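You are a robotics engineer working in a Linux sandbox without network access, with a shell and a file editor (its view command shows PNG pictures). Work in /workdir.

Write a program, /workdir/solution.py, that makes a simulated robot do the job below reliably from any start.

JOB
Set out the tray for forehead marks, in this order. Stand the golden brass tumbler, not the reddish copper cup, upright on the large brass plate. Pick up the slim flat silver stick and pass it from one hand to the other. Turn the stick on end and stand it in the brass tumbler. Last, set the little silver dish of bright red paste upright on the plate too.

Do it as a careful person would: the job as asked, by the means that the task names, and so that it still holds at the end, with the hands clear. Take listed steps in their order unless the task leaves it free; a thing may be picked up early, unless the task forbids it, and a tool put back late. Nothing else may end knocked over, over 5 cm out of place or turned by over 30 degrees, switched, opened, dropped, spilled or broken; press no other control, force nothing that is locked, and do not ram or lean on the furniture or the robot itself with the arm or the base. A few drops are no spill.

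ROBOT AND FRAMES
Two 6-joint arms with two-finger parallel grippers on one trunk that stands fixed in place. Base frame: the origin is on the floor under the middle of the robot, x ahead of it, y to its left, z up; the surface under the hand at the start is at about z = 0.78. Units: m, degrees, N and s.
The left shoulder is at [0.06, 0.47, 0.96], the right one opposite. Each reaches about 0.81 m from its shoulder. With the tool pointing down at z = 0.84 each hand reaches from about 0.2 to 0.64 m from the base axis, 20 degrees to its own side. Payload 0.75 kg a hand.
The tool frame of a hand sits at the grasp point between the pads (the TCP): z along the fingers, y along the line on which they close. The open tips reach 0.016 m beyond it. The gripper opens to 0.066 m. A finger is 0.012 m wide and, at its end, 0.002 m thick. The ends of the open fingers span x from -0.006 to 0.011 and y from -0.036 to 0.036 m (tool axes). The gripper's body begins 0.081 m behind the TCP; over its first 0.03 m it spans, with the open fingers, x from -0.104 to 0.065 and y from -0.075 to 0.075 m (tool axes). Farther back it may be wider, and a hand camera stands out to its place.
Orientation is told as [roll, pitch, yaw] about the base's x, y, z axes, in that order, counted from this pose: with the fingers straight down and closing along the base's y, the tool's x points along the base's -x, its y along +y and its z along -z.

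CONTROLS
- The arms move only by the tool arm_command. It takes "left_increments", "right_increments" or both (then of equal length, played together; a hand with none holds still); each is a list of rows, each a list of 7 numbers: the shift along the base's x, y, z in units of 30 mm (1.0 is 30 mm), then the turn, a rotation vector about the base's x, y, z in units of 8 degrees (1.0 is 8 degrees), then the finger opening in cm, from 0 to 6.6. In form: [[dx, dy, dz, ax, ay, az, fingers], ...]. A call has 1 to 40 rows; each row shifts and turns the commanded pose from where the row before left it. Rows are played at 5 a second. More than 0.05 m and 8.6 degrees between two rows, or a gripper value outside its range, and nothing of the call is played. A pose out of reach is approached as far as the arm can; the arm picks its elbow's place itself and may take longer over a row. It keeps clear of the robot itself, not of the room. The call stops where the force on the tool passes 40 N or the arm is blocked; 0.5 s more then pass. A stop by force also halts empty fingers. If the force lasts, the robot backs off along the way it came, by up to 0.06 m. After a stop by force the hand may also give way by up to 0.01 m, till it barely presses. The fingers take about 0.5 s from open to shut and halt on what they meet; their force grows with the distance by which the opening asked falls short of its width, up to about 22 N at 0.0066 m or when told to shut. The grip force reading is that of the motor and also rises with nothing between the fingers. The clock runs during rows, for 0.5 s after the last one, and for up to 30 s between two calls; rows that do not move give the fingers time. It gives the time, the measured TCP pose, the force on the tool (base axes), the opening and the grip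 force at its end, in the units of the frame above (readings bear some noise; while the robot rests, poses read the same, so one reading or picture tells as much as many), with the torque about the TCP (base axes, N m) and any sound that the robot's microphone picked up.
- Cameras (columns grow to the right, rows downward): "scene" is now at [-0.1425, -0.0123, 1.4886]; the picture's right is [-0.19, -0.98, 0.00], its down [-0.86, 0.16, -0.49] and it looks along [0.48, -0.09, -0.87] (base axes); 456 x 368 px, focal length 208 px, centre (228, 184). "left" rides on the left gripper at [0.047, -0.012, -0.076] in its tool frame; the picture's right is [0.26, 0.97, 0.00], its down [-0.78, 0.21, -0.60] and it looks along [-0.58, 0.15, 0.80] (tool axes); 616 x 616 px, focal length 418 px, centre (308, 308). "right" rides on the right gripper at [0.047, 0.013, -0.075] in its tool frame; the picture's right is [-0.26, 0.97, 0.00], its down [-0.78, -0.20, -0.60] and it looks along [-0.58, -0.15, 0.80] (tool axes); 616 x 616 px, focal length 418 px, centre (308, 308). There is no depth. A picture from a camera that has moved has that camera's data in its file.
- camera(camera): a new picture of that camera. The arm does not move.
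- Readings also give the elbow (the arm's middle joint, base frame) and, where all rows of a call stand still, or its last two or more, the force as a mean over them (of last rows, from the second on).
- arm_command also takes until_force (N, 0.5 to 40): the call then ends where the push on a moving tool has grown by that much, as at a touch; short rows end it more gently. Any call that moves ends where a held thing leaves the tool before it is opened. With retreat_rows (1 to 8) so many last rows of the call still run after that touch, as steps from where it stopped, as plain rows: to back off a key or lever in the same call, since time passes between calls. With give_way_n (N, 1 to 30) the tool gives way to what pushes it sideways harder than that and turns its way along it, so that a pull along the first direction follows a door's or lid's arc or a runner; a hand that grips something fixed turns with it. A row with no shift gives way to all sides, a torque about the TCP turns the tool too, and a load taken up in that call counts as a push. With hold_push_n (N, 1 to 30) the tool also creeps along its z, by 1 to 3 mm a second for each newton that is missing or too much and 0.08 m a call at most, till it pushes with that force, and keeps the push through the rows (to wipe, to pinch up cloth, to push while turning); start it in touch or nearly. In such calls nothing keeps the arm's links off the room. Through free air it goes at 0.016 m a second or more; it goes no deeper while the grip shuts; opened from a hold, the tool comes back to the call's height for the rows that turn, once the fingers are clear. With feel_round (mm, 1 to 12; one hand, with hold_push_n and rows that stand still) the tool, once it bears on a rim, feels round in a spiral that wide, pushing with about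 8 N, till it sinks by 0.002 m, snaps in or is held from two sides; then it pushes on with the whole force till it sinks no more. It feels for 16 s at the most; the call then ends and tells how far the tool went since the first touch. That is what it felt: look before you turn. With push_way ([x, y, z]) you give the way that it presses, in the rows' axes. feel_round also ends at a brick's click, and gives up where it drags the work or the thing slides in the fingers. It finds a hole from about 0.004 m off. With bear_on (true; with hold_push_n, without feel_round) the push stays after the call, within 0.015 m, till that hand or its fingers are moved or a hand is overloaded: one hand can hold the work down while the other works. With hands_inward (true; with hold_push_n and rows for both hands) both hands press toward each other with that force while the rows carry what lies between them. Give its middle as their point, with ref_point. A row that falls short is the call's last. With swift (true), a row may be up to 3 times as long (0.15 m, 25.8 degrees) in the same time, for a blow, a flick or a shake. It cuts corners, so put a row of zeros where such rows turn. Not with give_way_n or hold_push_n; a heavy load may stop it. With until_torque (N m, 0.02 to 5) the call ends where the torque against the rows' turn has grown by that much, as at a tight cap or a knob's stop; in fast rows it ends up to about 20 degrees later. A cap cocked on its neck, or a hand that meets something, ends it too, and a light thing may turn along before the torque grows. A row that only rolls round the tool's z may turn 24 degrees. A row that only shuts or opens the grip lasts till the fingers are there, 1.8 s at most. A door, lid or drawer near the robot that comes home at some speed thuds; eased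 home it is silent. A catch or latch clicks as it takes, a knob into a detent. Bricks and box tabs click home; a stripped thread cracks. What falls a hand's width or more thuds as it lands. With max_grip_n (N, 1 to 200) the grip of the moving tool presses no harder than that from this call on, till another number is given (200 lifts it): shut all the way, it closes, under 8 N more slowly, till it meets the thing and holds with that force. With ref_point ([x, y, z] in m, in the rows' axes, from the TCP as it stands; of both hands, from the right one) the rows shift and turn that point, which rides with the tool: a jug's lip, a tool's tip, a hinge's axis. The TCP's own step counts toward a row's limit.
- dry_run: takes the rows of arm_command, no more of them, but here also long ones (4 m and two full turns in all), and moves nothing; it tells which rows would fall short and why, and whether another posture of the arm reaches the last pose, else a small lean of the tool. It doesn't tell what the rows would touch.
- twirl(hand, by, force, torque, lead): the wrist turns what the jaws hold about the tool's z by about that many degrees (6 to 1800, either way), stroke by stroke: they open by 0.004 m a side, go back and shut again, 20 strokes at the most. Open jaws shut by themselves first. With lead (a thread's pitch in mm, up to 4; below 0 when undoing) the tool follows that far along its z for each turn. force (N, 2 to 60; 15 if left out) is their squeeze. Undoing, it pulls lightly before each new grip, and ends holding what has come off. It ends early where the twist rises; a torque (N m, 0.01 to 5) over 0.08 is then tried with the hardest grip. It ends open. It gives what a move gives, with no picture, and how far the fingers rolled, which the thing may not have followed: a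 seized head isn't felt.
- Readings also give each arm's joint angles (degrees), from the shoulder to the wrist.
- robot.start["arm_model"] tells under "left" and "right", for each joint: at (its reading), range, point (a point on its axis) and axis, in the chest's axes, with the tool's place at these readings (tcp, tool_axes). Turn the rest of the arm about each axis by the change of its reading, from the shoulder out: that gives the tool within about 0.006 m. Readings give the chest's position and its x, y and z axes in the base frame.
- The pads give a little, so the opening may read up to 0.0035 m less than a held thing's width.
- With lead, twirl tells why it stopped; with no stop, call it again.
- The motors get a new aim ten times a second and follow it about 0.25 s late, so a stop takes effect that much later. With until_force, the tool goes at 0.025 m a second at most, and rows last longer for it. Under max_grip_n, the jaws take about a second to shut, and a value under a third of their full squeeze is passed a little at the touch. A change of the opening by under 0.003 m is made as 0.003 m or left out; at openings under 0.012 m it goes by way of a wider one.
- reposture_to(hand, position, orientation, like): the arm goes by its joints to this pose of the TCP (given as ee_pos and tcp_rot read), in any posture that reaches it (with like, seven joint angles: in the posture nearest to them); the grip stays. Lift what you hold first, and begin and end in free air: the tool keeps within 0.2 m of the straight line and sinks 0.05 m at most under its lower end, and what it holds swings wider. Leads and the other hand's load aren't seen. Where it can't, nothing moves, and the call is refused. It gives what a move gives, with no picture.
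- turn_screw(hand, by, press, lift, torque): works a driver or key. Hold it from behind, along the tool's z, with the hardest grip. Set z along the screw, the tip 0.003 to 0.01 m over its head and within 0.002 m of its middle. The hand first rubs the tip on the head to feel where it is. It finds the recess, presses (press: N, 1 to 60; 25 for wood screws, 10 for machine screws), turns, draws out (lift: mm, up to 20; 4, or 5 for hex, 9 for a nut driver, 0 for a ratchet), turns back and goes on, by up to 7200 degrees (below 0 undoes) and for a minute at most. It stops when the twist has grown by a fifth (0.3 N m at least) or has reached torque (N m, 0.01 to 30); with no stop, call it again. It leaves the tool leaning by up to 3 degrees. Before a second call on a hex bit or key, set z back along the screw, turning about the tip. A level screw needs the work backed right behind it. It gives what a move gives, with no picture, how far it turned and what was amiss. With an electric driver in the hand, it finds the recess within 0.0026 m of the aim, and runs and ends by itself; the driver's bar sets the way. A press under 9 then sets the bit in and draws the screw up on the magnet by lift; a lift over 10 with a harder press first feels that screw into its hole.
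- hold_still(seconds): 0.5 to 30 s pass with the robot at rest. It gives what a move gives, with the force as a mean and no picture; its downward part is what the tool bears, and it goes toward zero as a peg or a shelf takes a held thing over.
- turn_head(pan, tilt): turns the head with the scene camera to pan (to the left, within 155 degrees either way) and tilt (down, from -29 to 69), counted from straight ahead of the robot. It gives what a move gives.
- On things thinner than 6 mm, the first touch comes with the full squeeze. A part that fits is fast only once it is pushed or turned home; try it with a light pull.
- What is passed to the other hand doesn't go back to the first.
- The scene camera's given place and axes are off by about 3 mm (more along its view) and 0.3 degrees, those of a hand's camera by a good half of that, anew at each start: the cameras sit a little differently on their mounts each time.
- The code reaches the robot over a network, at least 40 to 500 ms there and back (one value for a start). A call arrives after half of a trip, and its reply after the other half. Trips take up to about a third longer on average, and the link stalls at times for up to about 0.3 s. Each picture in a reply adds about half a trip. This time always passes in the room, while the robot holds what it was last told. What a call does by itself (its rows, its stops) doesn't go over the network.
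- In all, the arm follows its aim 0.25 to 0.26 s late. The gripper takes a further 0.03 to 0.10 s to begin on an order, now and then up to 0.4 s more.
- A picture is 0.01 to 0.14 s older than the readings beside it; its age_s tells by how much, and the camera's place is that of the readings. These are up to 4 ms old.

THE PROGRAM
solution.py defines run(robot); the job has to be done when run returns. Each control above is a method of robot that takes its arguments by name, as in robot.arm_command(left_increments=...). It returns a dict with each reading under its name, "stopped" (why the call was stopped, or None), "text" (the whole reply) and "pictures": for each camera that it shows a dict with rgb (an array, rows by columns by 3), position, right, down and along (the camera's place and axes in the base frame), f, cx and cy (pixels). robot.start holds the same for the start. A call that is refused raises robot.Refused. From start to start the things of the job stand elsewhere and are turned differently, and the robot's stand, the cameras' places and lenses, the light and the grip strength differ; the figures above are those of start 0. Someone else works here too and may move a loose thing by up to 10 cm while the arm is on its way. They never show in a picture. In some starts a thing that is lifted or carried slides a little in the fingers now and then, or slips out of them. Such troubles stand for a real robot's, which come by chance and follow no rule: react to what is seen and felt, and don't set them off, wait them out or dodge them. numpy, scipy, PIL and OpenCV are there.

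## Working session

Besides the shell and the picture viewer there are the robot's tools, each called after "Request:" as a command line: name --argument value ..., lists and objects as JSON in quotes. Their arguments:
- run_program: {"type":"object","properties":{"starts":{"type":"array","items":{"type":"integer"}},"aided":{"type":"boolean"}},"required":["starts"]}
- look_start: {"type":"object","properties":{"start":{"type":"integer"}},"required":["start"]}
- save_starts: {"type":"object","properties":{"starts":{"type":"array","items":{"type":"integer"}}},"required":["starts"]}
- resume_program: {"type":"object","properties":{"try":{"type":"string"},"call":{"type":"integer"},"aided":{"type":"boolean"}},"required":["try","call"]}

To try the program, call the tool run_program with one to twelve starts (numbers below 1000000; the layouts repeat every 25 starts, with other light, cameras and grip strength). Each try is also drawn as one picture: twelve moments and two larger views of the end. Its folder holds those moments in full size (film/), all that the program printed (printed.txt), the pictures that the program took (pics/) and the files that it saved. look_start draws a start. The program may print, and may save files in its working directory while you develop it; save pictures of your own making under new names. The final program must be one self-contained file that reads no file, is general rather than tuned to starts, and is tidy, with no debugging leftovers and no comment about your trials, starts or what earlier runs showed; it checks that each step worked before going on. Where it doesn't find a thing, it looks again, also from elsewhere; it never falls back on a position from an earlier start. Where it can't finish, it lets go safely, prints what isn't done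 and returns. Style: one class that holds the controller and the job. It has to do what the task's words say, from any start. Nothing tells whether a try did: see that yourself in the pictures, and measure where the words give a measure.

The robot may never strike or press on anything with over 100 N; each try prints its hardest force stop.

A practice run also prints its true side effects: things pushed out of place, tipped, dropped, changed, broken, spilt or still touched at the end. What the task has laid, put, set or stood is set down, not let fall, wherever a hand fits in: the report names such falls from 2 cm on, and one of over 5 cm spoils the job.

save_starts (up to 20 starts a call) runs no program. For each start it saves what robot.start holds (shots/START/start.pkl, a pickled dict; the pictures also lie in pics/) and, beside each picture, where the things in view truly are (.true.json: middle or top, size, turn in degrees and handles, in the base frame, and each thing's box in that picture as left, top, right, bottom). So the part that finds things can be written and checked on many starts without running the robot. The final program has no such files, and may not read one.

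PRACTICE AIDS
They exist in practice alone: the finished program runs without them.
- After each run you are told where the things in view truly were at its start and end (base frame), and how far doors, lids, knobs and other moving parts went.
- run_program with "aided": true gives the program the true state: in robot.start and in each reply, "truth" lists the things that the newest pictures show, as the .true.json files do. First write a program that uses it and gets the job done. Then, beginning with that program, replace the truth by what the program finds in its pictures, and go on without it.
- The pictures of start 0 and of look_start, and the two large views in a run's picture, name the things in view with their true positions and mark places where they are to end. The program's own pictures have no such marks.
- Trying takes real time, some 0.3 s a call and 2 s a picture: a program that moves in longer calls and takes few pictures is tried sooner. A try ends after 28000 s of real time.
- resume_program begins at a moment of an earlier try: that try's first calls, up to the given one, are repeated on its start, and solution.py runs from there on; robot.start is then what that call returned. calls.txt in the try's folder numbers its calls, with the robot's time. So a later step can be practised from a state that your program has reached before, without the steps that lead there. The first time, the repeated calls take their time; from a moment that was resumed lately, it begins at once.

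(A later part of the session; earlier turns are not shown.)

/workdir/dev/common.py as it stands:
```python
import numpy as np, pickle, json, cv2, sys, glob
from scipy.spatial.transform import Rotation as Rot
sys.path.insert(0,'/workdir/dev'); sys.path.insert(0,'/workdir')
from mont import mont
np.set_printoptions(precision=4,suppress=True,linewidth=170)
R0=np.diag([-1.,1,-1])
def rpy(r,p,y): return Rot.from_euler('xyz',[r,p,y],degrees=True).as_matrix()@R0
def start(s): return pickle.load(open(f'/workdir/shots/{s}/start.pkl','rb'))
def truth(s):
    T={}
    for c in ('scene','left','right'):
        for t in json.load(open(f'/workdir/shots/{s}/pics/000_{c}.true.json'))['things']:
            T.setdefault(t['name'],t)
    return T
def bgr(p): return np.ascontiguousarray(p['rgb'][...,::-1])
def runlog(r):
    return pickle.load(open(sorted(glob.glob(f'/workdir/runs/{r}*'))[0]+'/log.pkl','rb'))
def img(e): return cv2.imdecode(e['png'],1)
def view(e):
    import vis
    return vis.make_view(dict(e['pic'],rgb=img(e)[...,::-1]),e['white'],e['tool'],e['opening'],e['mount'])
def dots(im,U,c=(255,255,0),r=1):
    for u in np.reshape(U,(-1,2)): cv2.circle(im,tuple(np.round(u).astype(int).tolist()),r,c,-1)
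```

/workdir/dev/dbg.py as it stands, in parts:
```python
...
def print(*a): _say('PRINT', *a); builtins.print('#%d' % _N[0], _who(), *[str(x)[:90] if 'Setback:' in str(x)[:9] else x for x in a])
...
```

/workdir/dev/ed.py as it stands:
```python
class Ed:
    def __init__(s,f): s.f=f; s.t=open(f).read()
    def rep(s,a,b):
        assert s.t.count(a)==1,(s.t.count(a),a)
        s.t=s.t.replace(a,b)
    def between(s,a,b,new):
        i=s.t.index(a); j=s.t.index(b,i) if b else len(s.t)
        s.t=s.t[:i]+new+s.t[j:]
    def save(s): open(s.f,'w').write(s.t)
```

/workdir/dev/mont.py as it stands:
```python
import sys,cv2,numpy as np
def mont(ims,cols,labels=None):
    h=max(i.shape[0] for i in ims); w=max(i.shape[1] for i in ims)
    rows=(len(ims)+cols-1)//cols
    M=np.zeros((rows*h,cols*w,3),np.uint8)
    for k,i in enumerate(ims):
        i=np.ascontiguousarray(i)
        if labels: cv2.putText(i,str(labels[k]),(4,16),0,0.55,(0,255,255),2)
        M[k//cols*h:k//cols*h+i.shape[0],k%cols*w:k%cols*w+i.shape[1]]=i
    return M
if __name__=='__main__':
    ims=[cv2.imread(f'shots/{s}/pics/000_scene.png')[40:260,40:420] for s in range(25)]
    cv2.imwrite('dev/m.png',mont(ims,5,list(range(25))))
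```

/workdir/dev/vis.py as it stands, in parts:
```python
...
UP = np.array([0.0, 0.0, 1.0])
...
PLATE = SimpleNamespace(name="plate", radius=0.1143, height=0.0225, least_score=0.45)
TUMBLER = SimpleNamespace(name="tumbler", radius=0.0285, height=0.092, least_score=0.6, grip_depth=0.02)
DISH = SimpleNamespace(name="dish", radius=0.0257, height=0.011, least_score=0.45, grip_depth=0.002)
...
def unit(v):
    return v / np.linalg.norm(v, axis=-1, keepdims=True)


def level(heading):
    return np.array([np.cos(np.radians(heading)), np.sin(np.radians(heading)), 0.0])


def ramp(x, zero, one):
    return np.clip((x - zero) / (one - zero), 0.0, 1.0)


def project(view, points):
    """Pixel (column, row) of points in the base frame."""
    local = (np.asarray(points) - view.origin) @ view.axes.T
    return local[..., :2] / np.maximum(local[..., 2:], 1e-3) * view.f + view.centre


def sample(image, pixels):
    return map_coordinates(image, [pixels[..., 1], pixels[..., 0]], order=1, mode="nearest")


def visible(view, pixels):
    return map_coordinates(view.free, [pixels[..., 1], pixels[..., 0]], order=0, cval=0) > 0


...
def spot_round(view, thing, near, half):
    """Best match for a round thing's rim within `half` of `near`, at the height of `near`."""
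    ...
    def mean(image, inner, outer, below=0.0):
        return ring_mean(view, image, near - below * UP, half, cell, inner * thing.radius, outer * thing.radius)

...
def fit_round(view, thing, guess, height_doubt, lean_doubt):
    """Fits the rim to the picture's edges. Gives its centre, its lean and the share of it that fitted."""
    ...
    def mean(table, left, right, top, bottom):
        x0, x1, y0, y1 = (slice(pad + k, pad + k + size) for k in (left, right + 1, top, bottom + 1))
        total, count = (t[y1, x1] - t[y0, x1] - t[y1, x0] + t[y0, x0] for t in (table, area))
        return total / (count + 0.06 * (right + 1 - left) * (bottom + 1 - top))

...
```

View /workdir/dev/m.png

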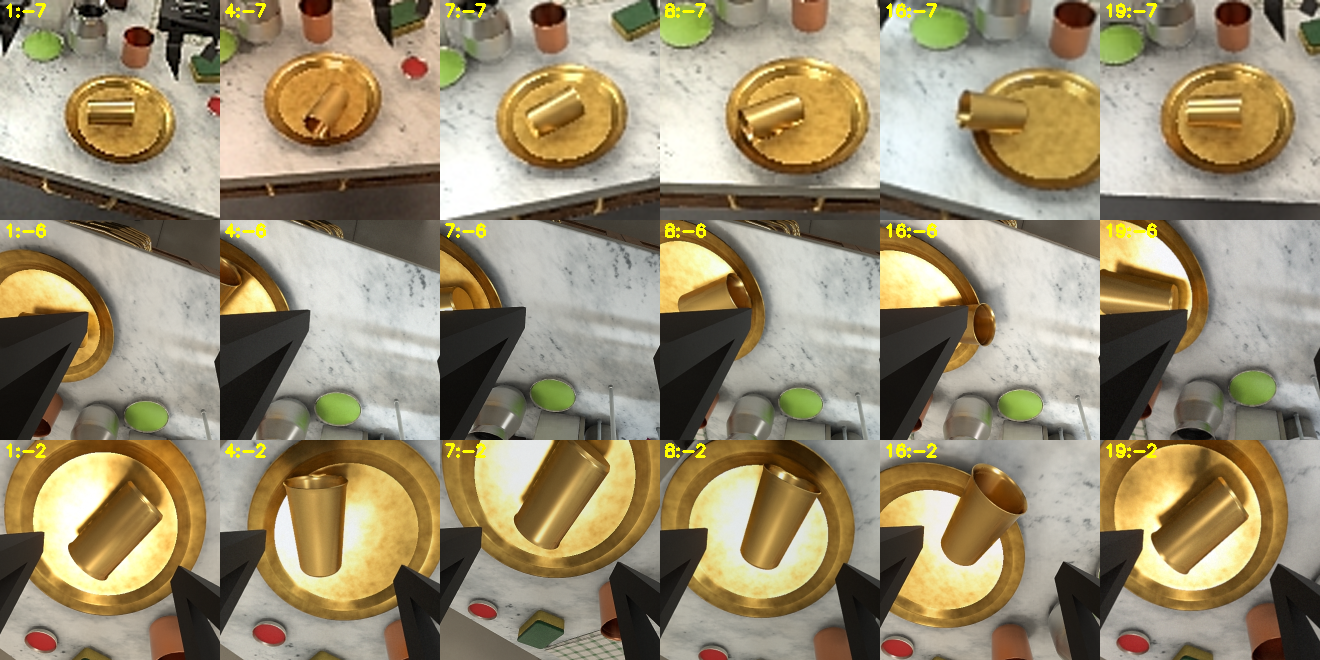

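```bash
cd /workdir/dev; cat >> vis.py <<'E'


def lying_outline(view, poses, grow):
    """Pixels round both sides and ends of a lying tumbler, for poses of (x, y, z, heading of its mouth, rise)."""
    middles, axes = poses[:, :3], unit(level(poses[:, 3]) + poses[:, 4:] * UP)
    side = unit(np.cross(axes, middles - view.origin))
    depth = np.cross(side, axes)
    shares = np.linspace(-0.85, 0.85, 8)[:, None, None]

    def radius(share):
        return (TUMBLER.radius + TUMBLER.foot + share * (TUMBLER.radius - TUMBLER.foot)) / 2 + grow

    parts = []
    for sign in (-1, 1):
        parts.append(middles + shares * TUMBLER.height / 2 * axes + sign * radius(shares) * side)
        end = middles + sign * (TUMBLER.height / 2 + grow) * axes
        ray = end - view.origin
        bulge = -sign * np.sign(np.sum(depth * ray, axis=1) * np.sum(axes * ray, axis=1))[:, None] * depth
        parts.append(end + radius(sign) * (shares * side + np.sqrt(1 - shares ** 2) * bulge))
    return project(view, np.array(parts))


def spot_lying(view, near, half):
    """Best match for the tumbler lying on its side within `half` of `near`, by the contrast all round it."""
    pixel = np.linalg.norm(near - view.origin) / view.f
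    colours = cv2.split(cv2.GaussianBlur(view.log, (0, 0), 0.6))

    def scores(poses, band):
        inner, outer = (lying_outline(view, poses, grow) for grow in (-band, band))
        contrast = sum(np.abs(sample(colour, outer) - sample(colour, inner)) for colour in colours)
        parts = (np.tanh(contrast / 0.7) * visible(view, outer)).mean(axis=1)
        body = sample(view.brass, lying_outline(view, poses, -0.01)).mean(axis=(0, 1))
        return (parts.mean(axis=0) + parts.min(axis=0)) / 2 * ramp(body, 0.2, 0.6)

    def refined(pose):
        moves = np.array(list(product((-1, 0, 1), repeat=5))) * [1, 1, 1 if pixel < 0.001 else 0, 1200, 30]
        for step in np.geomspace(0.003, 0.0004, 14):
            poses = pose + step * moves
            fits = scores(poses, max(1.5 * step, pixel)) - ((poses[:, 2] - near[2]) / 0.1) ** 2 - 0.1 * poses[:, 4] ** 2
            pose = poses[fits.argmax()]
        return SimpleNamespace(middle=pose[:3], heading=pose[3], rise=pose[4], score=fits.max())

    offsets = np.arange(-half, half, 0.006)
    places = near + np.array(list(product(offsets, offsets, [0.0])))
    brass = sample(cv2.GaussianBlur(view.brass, (0, 0), 0.01 / pixel), project(view, places))
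    places = places[brass >= min(0.5, brass.max())]
    poses = np.array([[*place, heading, 0.05] for place in places for heading in range(0, 360, 10)])
    coarse = np.concatenate([scores(some, 0.004) for some in np.array_split(poses, 20)])
    starts = [poses[index] + [0, 0, 0, turn, 0] for index in np.argsort(-coarse)[:4] for turn in (0, 180)]
    return max(map(refined, starts), key=lambda found: found.score)
E
python3 - <<'E'
from ed import Ed
e=Ed('vis.py')
e.rep("return np.array([np.cos(np.radians(heading)), np.sin(np.radians(heading)), 0.0])","heading = np.radians(heading)\n    return np.stack([np.cos(heading), np.sin(heading), np.zeros_like(heading)], axis=-1)")
e.rep("radius=0.0285, height=0.092,","radius=0.0285, foot=0.0237, height=0.092,")
e.save()
E
cat > ly.py <<'E'
from common import *
import vis,time
from multiprocessing import Pool
def one(a):
    r,k=a; L=runlog(r); e=L[k]; v=view(e)
    t=[t for x in L[k:]+L[:k][::-1] for t in x['truth'] if t['name']=='brass tumbler'][0]; c=np.array(t['centre'])
    t0=time.process_time()
    f=vis.spot_lying(v,np.array([.38,.13,.81]),.26) if e['camera']=='scene' else vis.spot_lying(v,np.r_[c[:2]+.01,.81],.05)
    im=img(e); P=vis.lying_outline(v,np.array([[*f.middle,f.heading,f.rise]]),0)[:,:,0]
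    u=vis.project(v,c); h=40 if e['camera']=='scene' else 170; s=110/h
    im=cv2.warpAffine(im,np.array([[s,0,110-s*u[0]],[0,s,110-s*u[1]]]),(220,220),flags=cv2.INTER_CUBIC)
    dots(im,(P[:3]-u)*s+110); dots(im,(P[3]-u)*s+110,(0,0,255),2)
    return im,'%s:%d %.2f'%(r[9:],k,f.score),'%s %d sc%.2f err %s hd %.0f rise %.2f tilt %d %.0fs'%(r,k,f.score,np.round((f.middle-c)*1e3).astype(int),f.heading%360,f.rise,t['tilt'],time.process_time()-t0)
A=[(r,int(i)) for a in sys.argv[1:] for r,ix in [a.split(':')] for i in ix.split(',')]
R=Pool(4).map(one,A)
print('\n'.join(r[2] for r in R)); cv2.imwrite('m.png',mont([r[0] for r in R],6,[r[1] for r in R]))
E
python3 ly.py 011_start{1,4,7,8,12,16,19}:-7,-2,-1 009_start24:11 011_start{10,5}:-7
```

```text
011_start1 -7 sc0.89 err [-2 -2 -2] hd 283 rise 0.04 tilt 88 1s
011_start1 -2 sc0.71 err [2 5 5] hd 104 rise -0.08 tilt 88 1s
011_start1 -1 sc0.65 err [ 5  7 -5] hd 275 rise 0.23 tilt 88 1s
011_start4 -7 sc0.80 err [-42  -6  -2] hd 300 rise -0.26 tilt 88 1s
011_start4 -2 sc0.97 err [  0 -14   4] hd 146 rise -0.02 tilt 88 1s
011_start4 -1 sc0.81 err [  0 -14   3] hd 146 rise -0.05 tilt 88 1s
011_start7 -7 sc0.85 err [-6 -7 -2] hd 285 rise 0.14 tilt 88 1s
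011_start7 -2 sc0.60 err [ 2  6 -8] hd 290 rise 0.12 tilt 88 1s
011_start7 -1 sc0.60 err [-1  5 -9] hd 115 rise -0.14 tilt 88 1s
011_start8 -7 sc0.81 err [-9 -1 -2] hd 302 rise -0.28 tilt 88 1s
011_start8 -2 sc0.92 err [ 3  7 -2] hd 123 rise 0.01 tilt 88 0s
011_start8 -1 sc0.72 err [ 0  5 -3] hd 121 rise -0.06 tilt 88 1s
011_start12 -7 sc0.85 err [ 5  4 -2] hd 356 rise -0.16 tilt 88 1s
011_start12 -2 sc0.79 err [-9 -2  4] hd 170 rise 0.02 tilt 88 1s
011_start12 -1 sc0.72 err [-11  -2  -1] hd 169 rise -0.05 tilt 88 1s
011_start16 -7 sc0.70 err [  5   2 -13] hd 80 rise -0.15 tilt 70 1s
011_start16 -2 sc0.55 err [-6 -7 -8] hd 289 rise -0.16 tilt 70 1s
011_start16 -1 sc0.60 err [ -5 -10   0] hd 107 rise 0.11 tilt 70 1s
011_start19 -7 sc0.77 err [46  7 -2] hd 141 rise 0.19 tilt 87 1s
011_start19 -2 sc0.82 err [-6 -6  2] hd 275 rise 0.07 tilt 87 1s
011_start19 -1 sc0.62 err [-8 -6 -6] hd 275 rise 0.05 tilt 87 1s
009_start24 11 sc0.87 err [-9 -3  3] hd 314 rise 0.11 tilt 87 1s
011_start10 -7 sc0.86 err [ 20   6 -21] hd 7 rise -0.06 tilt 0 1s
011_start5 -7 sc0.83 err [ 26  10 -16] hd 26 rise 0.15 tilt 0 1s
```

View /workdir/dev/m.png

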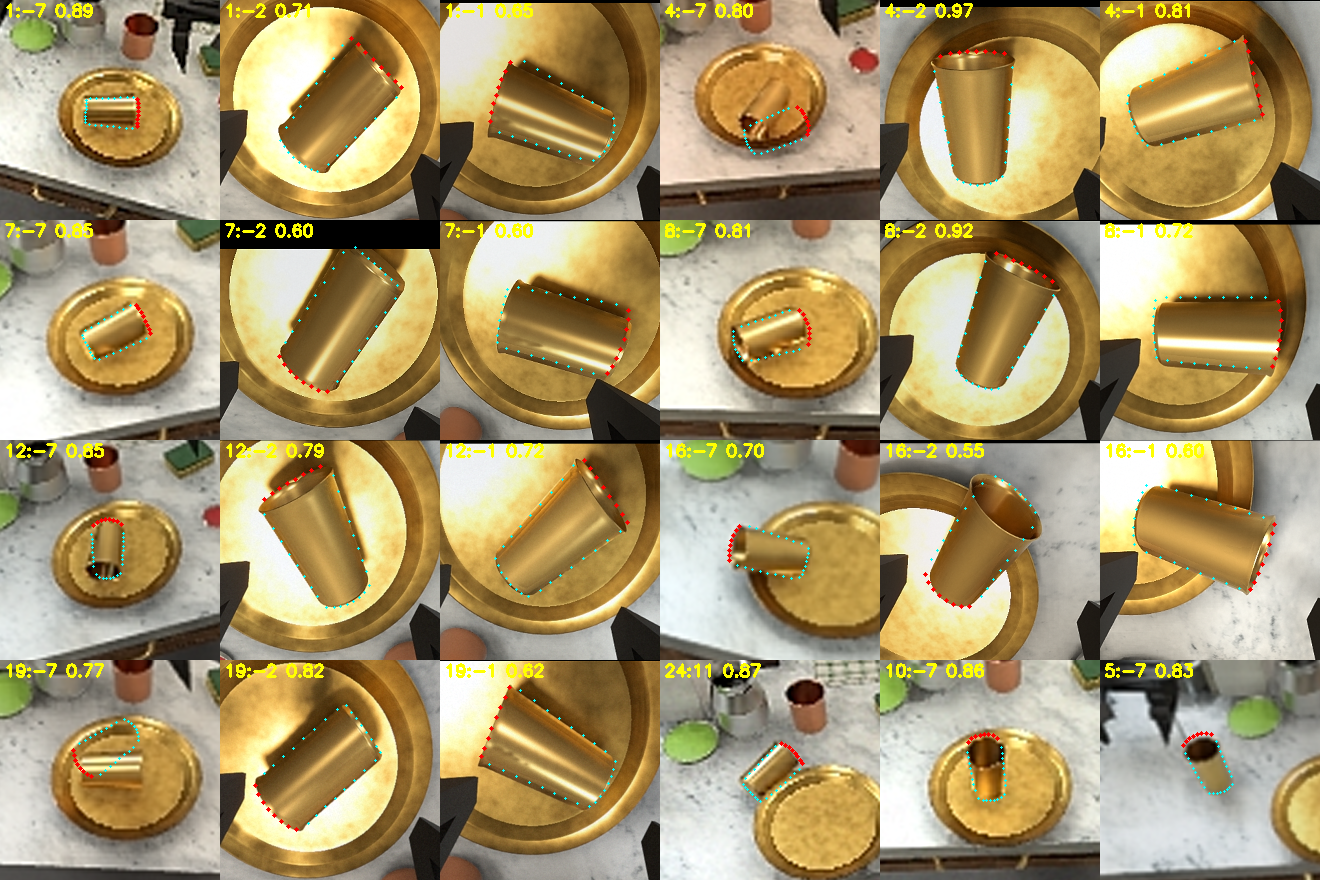

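```bash
cd /workdir/dev; cat > up.py <<'E'
from common import *
import vis
for r in ['011_start%d'%s for s in (1,4,7,8,12,16,19,10,5,0)]:
    L=runlog(r); out=[]
    for k in (-7,-2,-1):
        v=view(L[k]); t=[t for x in L[k:]+L[:k][::-1] for t in x['truth'] if t['name']=='brass tumbler'][0]; c=np.array(t['centre'])
        g,sc=vis.spot_round(v,vis.TUMBLER,*((np.array([.4,.05,.872]),.45) if k==-7 else (np.r_[c[:2],.872],.12)))
        f=vis.fit_round(v,vis.TUMBLER,g,*((.002,.005) if k==-7 else (.01,.05)))
        out.append('sc%.2f sup%.2f d%3.0f lean%2.0f |'%(sc,f.support,np.linalg.norm((f.centre-c)[:2])*1e3,np.degrees(np.linalg.norm(f.lean))))
    print(r[9:].ljust(2),t['tilt'],*out)
import re
for cam in ('scene','left'):
  S=[]
  for d in glob.glob('/workdir/runs/00[89]*'):
    if d.endswith('24'): continue
    S+=[(float(a),float(b)) for a,b in re.findall(r'PIC \d+ %s .*\n.*spot_round tumbler .*, ([\d.]+)\)\n.*support=([\d.]+)'%cam,open(d+'/dbg.txt').read())]
  S=np.array(S); print(cam,len(S),np.percentile(S,[0,2,10,50],axis=0).T.round(2).tolist())
E
python3 up.py
```

```text
1  88 sc0.56 sup0.53 d 72 lean 0 | sc0.72 sup0.48 d  4 lean 2 | sc0.48 sup0.61 d 51 lean 3 |
4  88 sc0.50 sup0.70 d484 lean 0 | sc0.72 sup0.32 d 73 lean 0 | sc0.59 sup0.45 d 57 lean 0 |
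7  88 sc0.51 sup0.55 d 55 lean 0 | sc0.57 sup0.36 d 40 lean 2 | sc0.58 sup0.56 d 17 lean 3 |
8  88 sc0.60 sup0.59 d 89 lean 0 | sc0.80 sup0.47 d 51 lean 1 | sc0.77 sup0.62 d 46 lean 2 |
12 88 sc0.80 sup0.56 d 67 lean 0 | sc0.65 sup0.59 d 39 lean 3 | sc0.59 sup0.35 d 82 lean 0 |
16 70 sc0.56 sup0.72 d 86 lean 0 | sc0.69 sup0.62 d 24 lean 2 | sc0.59 sup0.67 d 42 lean 1 |
19 87 sc0.43 sup0.75 d 70 lean 0 | sc0.68 sup0.54 d 19 lean 1 | sc0.60 sup0.20 d110 lean 1 |
10 0 sc1.25 sup0.94 d  5 lean 0 | sc1.50 sup1.00 d  2 lean 1 | sc0.91 sup0.98 d  4 lean 3 |
5  0 sc1.46 sup0.61 d  8 lean 0 | sc1.50 sup1.00 d  2 lean 2 | sc1.48 sup0.90 d  4 lean 2 |
0  0 sc1.49 sup0.65 d  2 lean 0 | sc1.37 sup0.93 d  5 lean 1 | sc1.20 sup0.94 d  8 lean 3 |
scene 140 [[0.72, 0.98, 1.1, 1.26], [0.56, 0.65, 0.7, 0.85]]
left 102 [[0.85, 1.22, 1.45, 1.49], [0.28, 0.52, 0.88, 0.95]]
```

```bash
cd /workdir; ls dev runs 2>/dev/null | head -100; wc -l dev/*.py
```

```text
dev:
a1.py
a10.py
a2.py
a3.py
a4.py
a5.py
a6.py
a7.py
a8.py
a9.py
b1.py
b2.py
b3.py
b4.py
b5.py
b6.py
build.py
common.py
crop.py
dbg.py
ed.py
ev.py
fm_left.png
fm_right.png
hd.py
held.py
idx.py
job.py
job_v0.py
job_v1.py
kin.py
list.py
ly.py
m.png
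m2.png
mont.py
off.py
p_keep.py
probe.py
rch.py
re_st.py
re_tip.py
sab.py
show.py
sm.py
sq.py
st.py
td.py
up.py
vis.py

runs:
003_start0
004_start0
004_start1
005_start0
006_start1
006_start2
006_start3
006_start4
006_start5
006_start6
007_start10
007_start2
007_start5
007_start7
007_start8
007_start9
008_start0
008_start1
008_start10
008_start11
008_start12
008_start13
008_start3
008_start4
008_start5
008_start7
008_start8
008_start9
009_start13
009_start14
009_start15
009_start16
009_start17
009_start18
009_start19
009_start20
009_start21
009_start22
009_start23
009_start24
010_start14
011_start0
011_start1
011_start10
011_start12
011_start16
011_start19
    13 dev/a1.py
    18 dev/a10.py
    14 dev/a2.py
    22 dev/a3.py
    36 dev/a4.py
    12 dev/a5.py
    19 dev/a6.py
    32 dev/a7.py
    15 dev/a8.py
    22 dev/a9.py
     7 dev/b1.py
    23 dev/b2.py
     8 dev/b3.py
    10 dev/b4.py
    16 dev/b5.py
    19 dev/b6.py
     7 dev/build.py
    23 dev/common.py
     8 dev/crop.py
    58 dev/dbg.py
     9 dev/ed.py
    41 dev/ev.py
    16 dev/hd.py
    15 dev/held.py
     7 dev/idx.py
   490 dev/job.py
   258 dev/job_v0.py
   424 dev/job_v1.py
    20 dev/kin.py
     8 dev/list.py
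    16 dev/ly.py
    13 dev/mont.py
    28 dev/off.py
    17 dev/p_keep.py
     4 dev/probe.py
    14 dev/rch.py
    22 dev/re_st.py
    15 dev/re_tip.py
    36 dev/sab.py
    10 dev/show.py
    10 dev/sm.py
    19 dev/sq.py
    11 dev/st.py
    13 dev/td.py
    17 dev/up.py
   368 dev/vis.py
  2283 total
```

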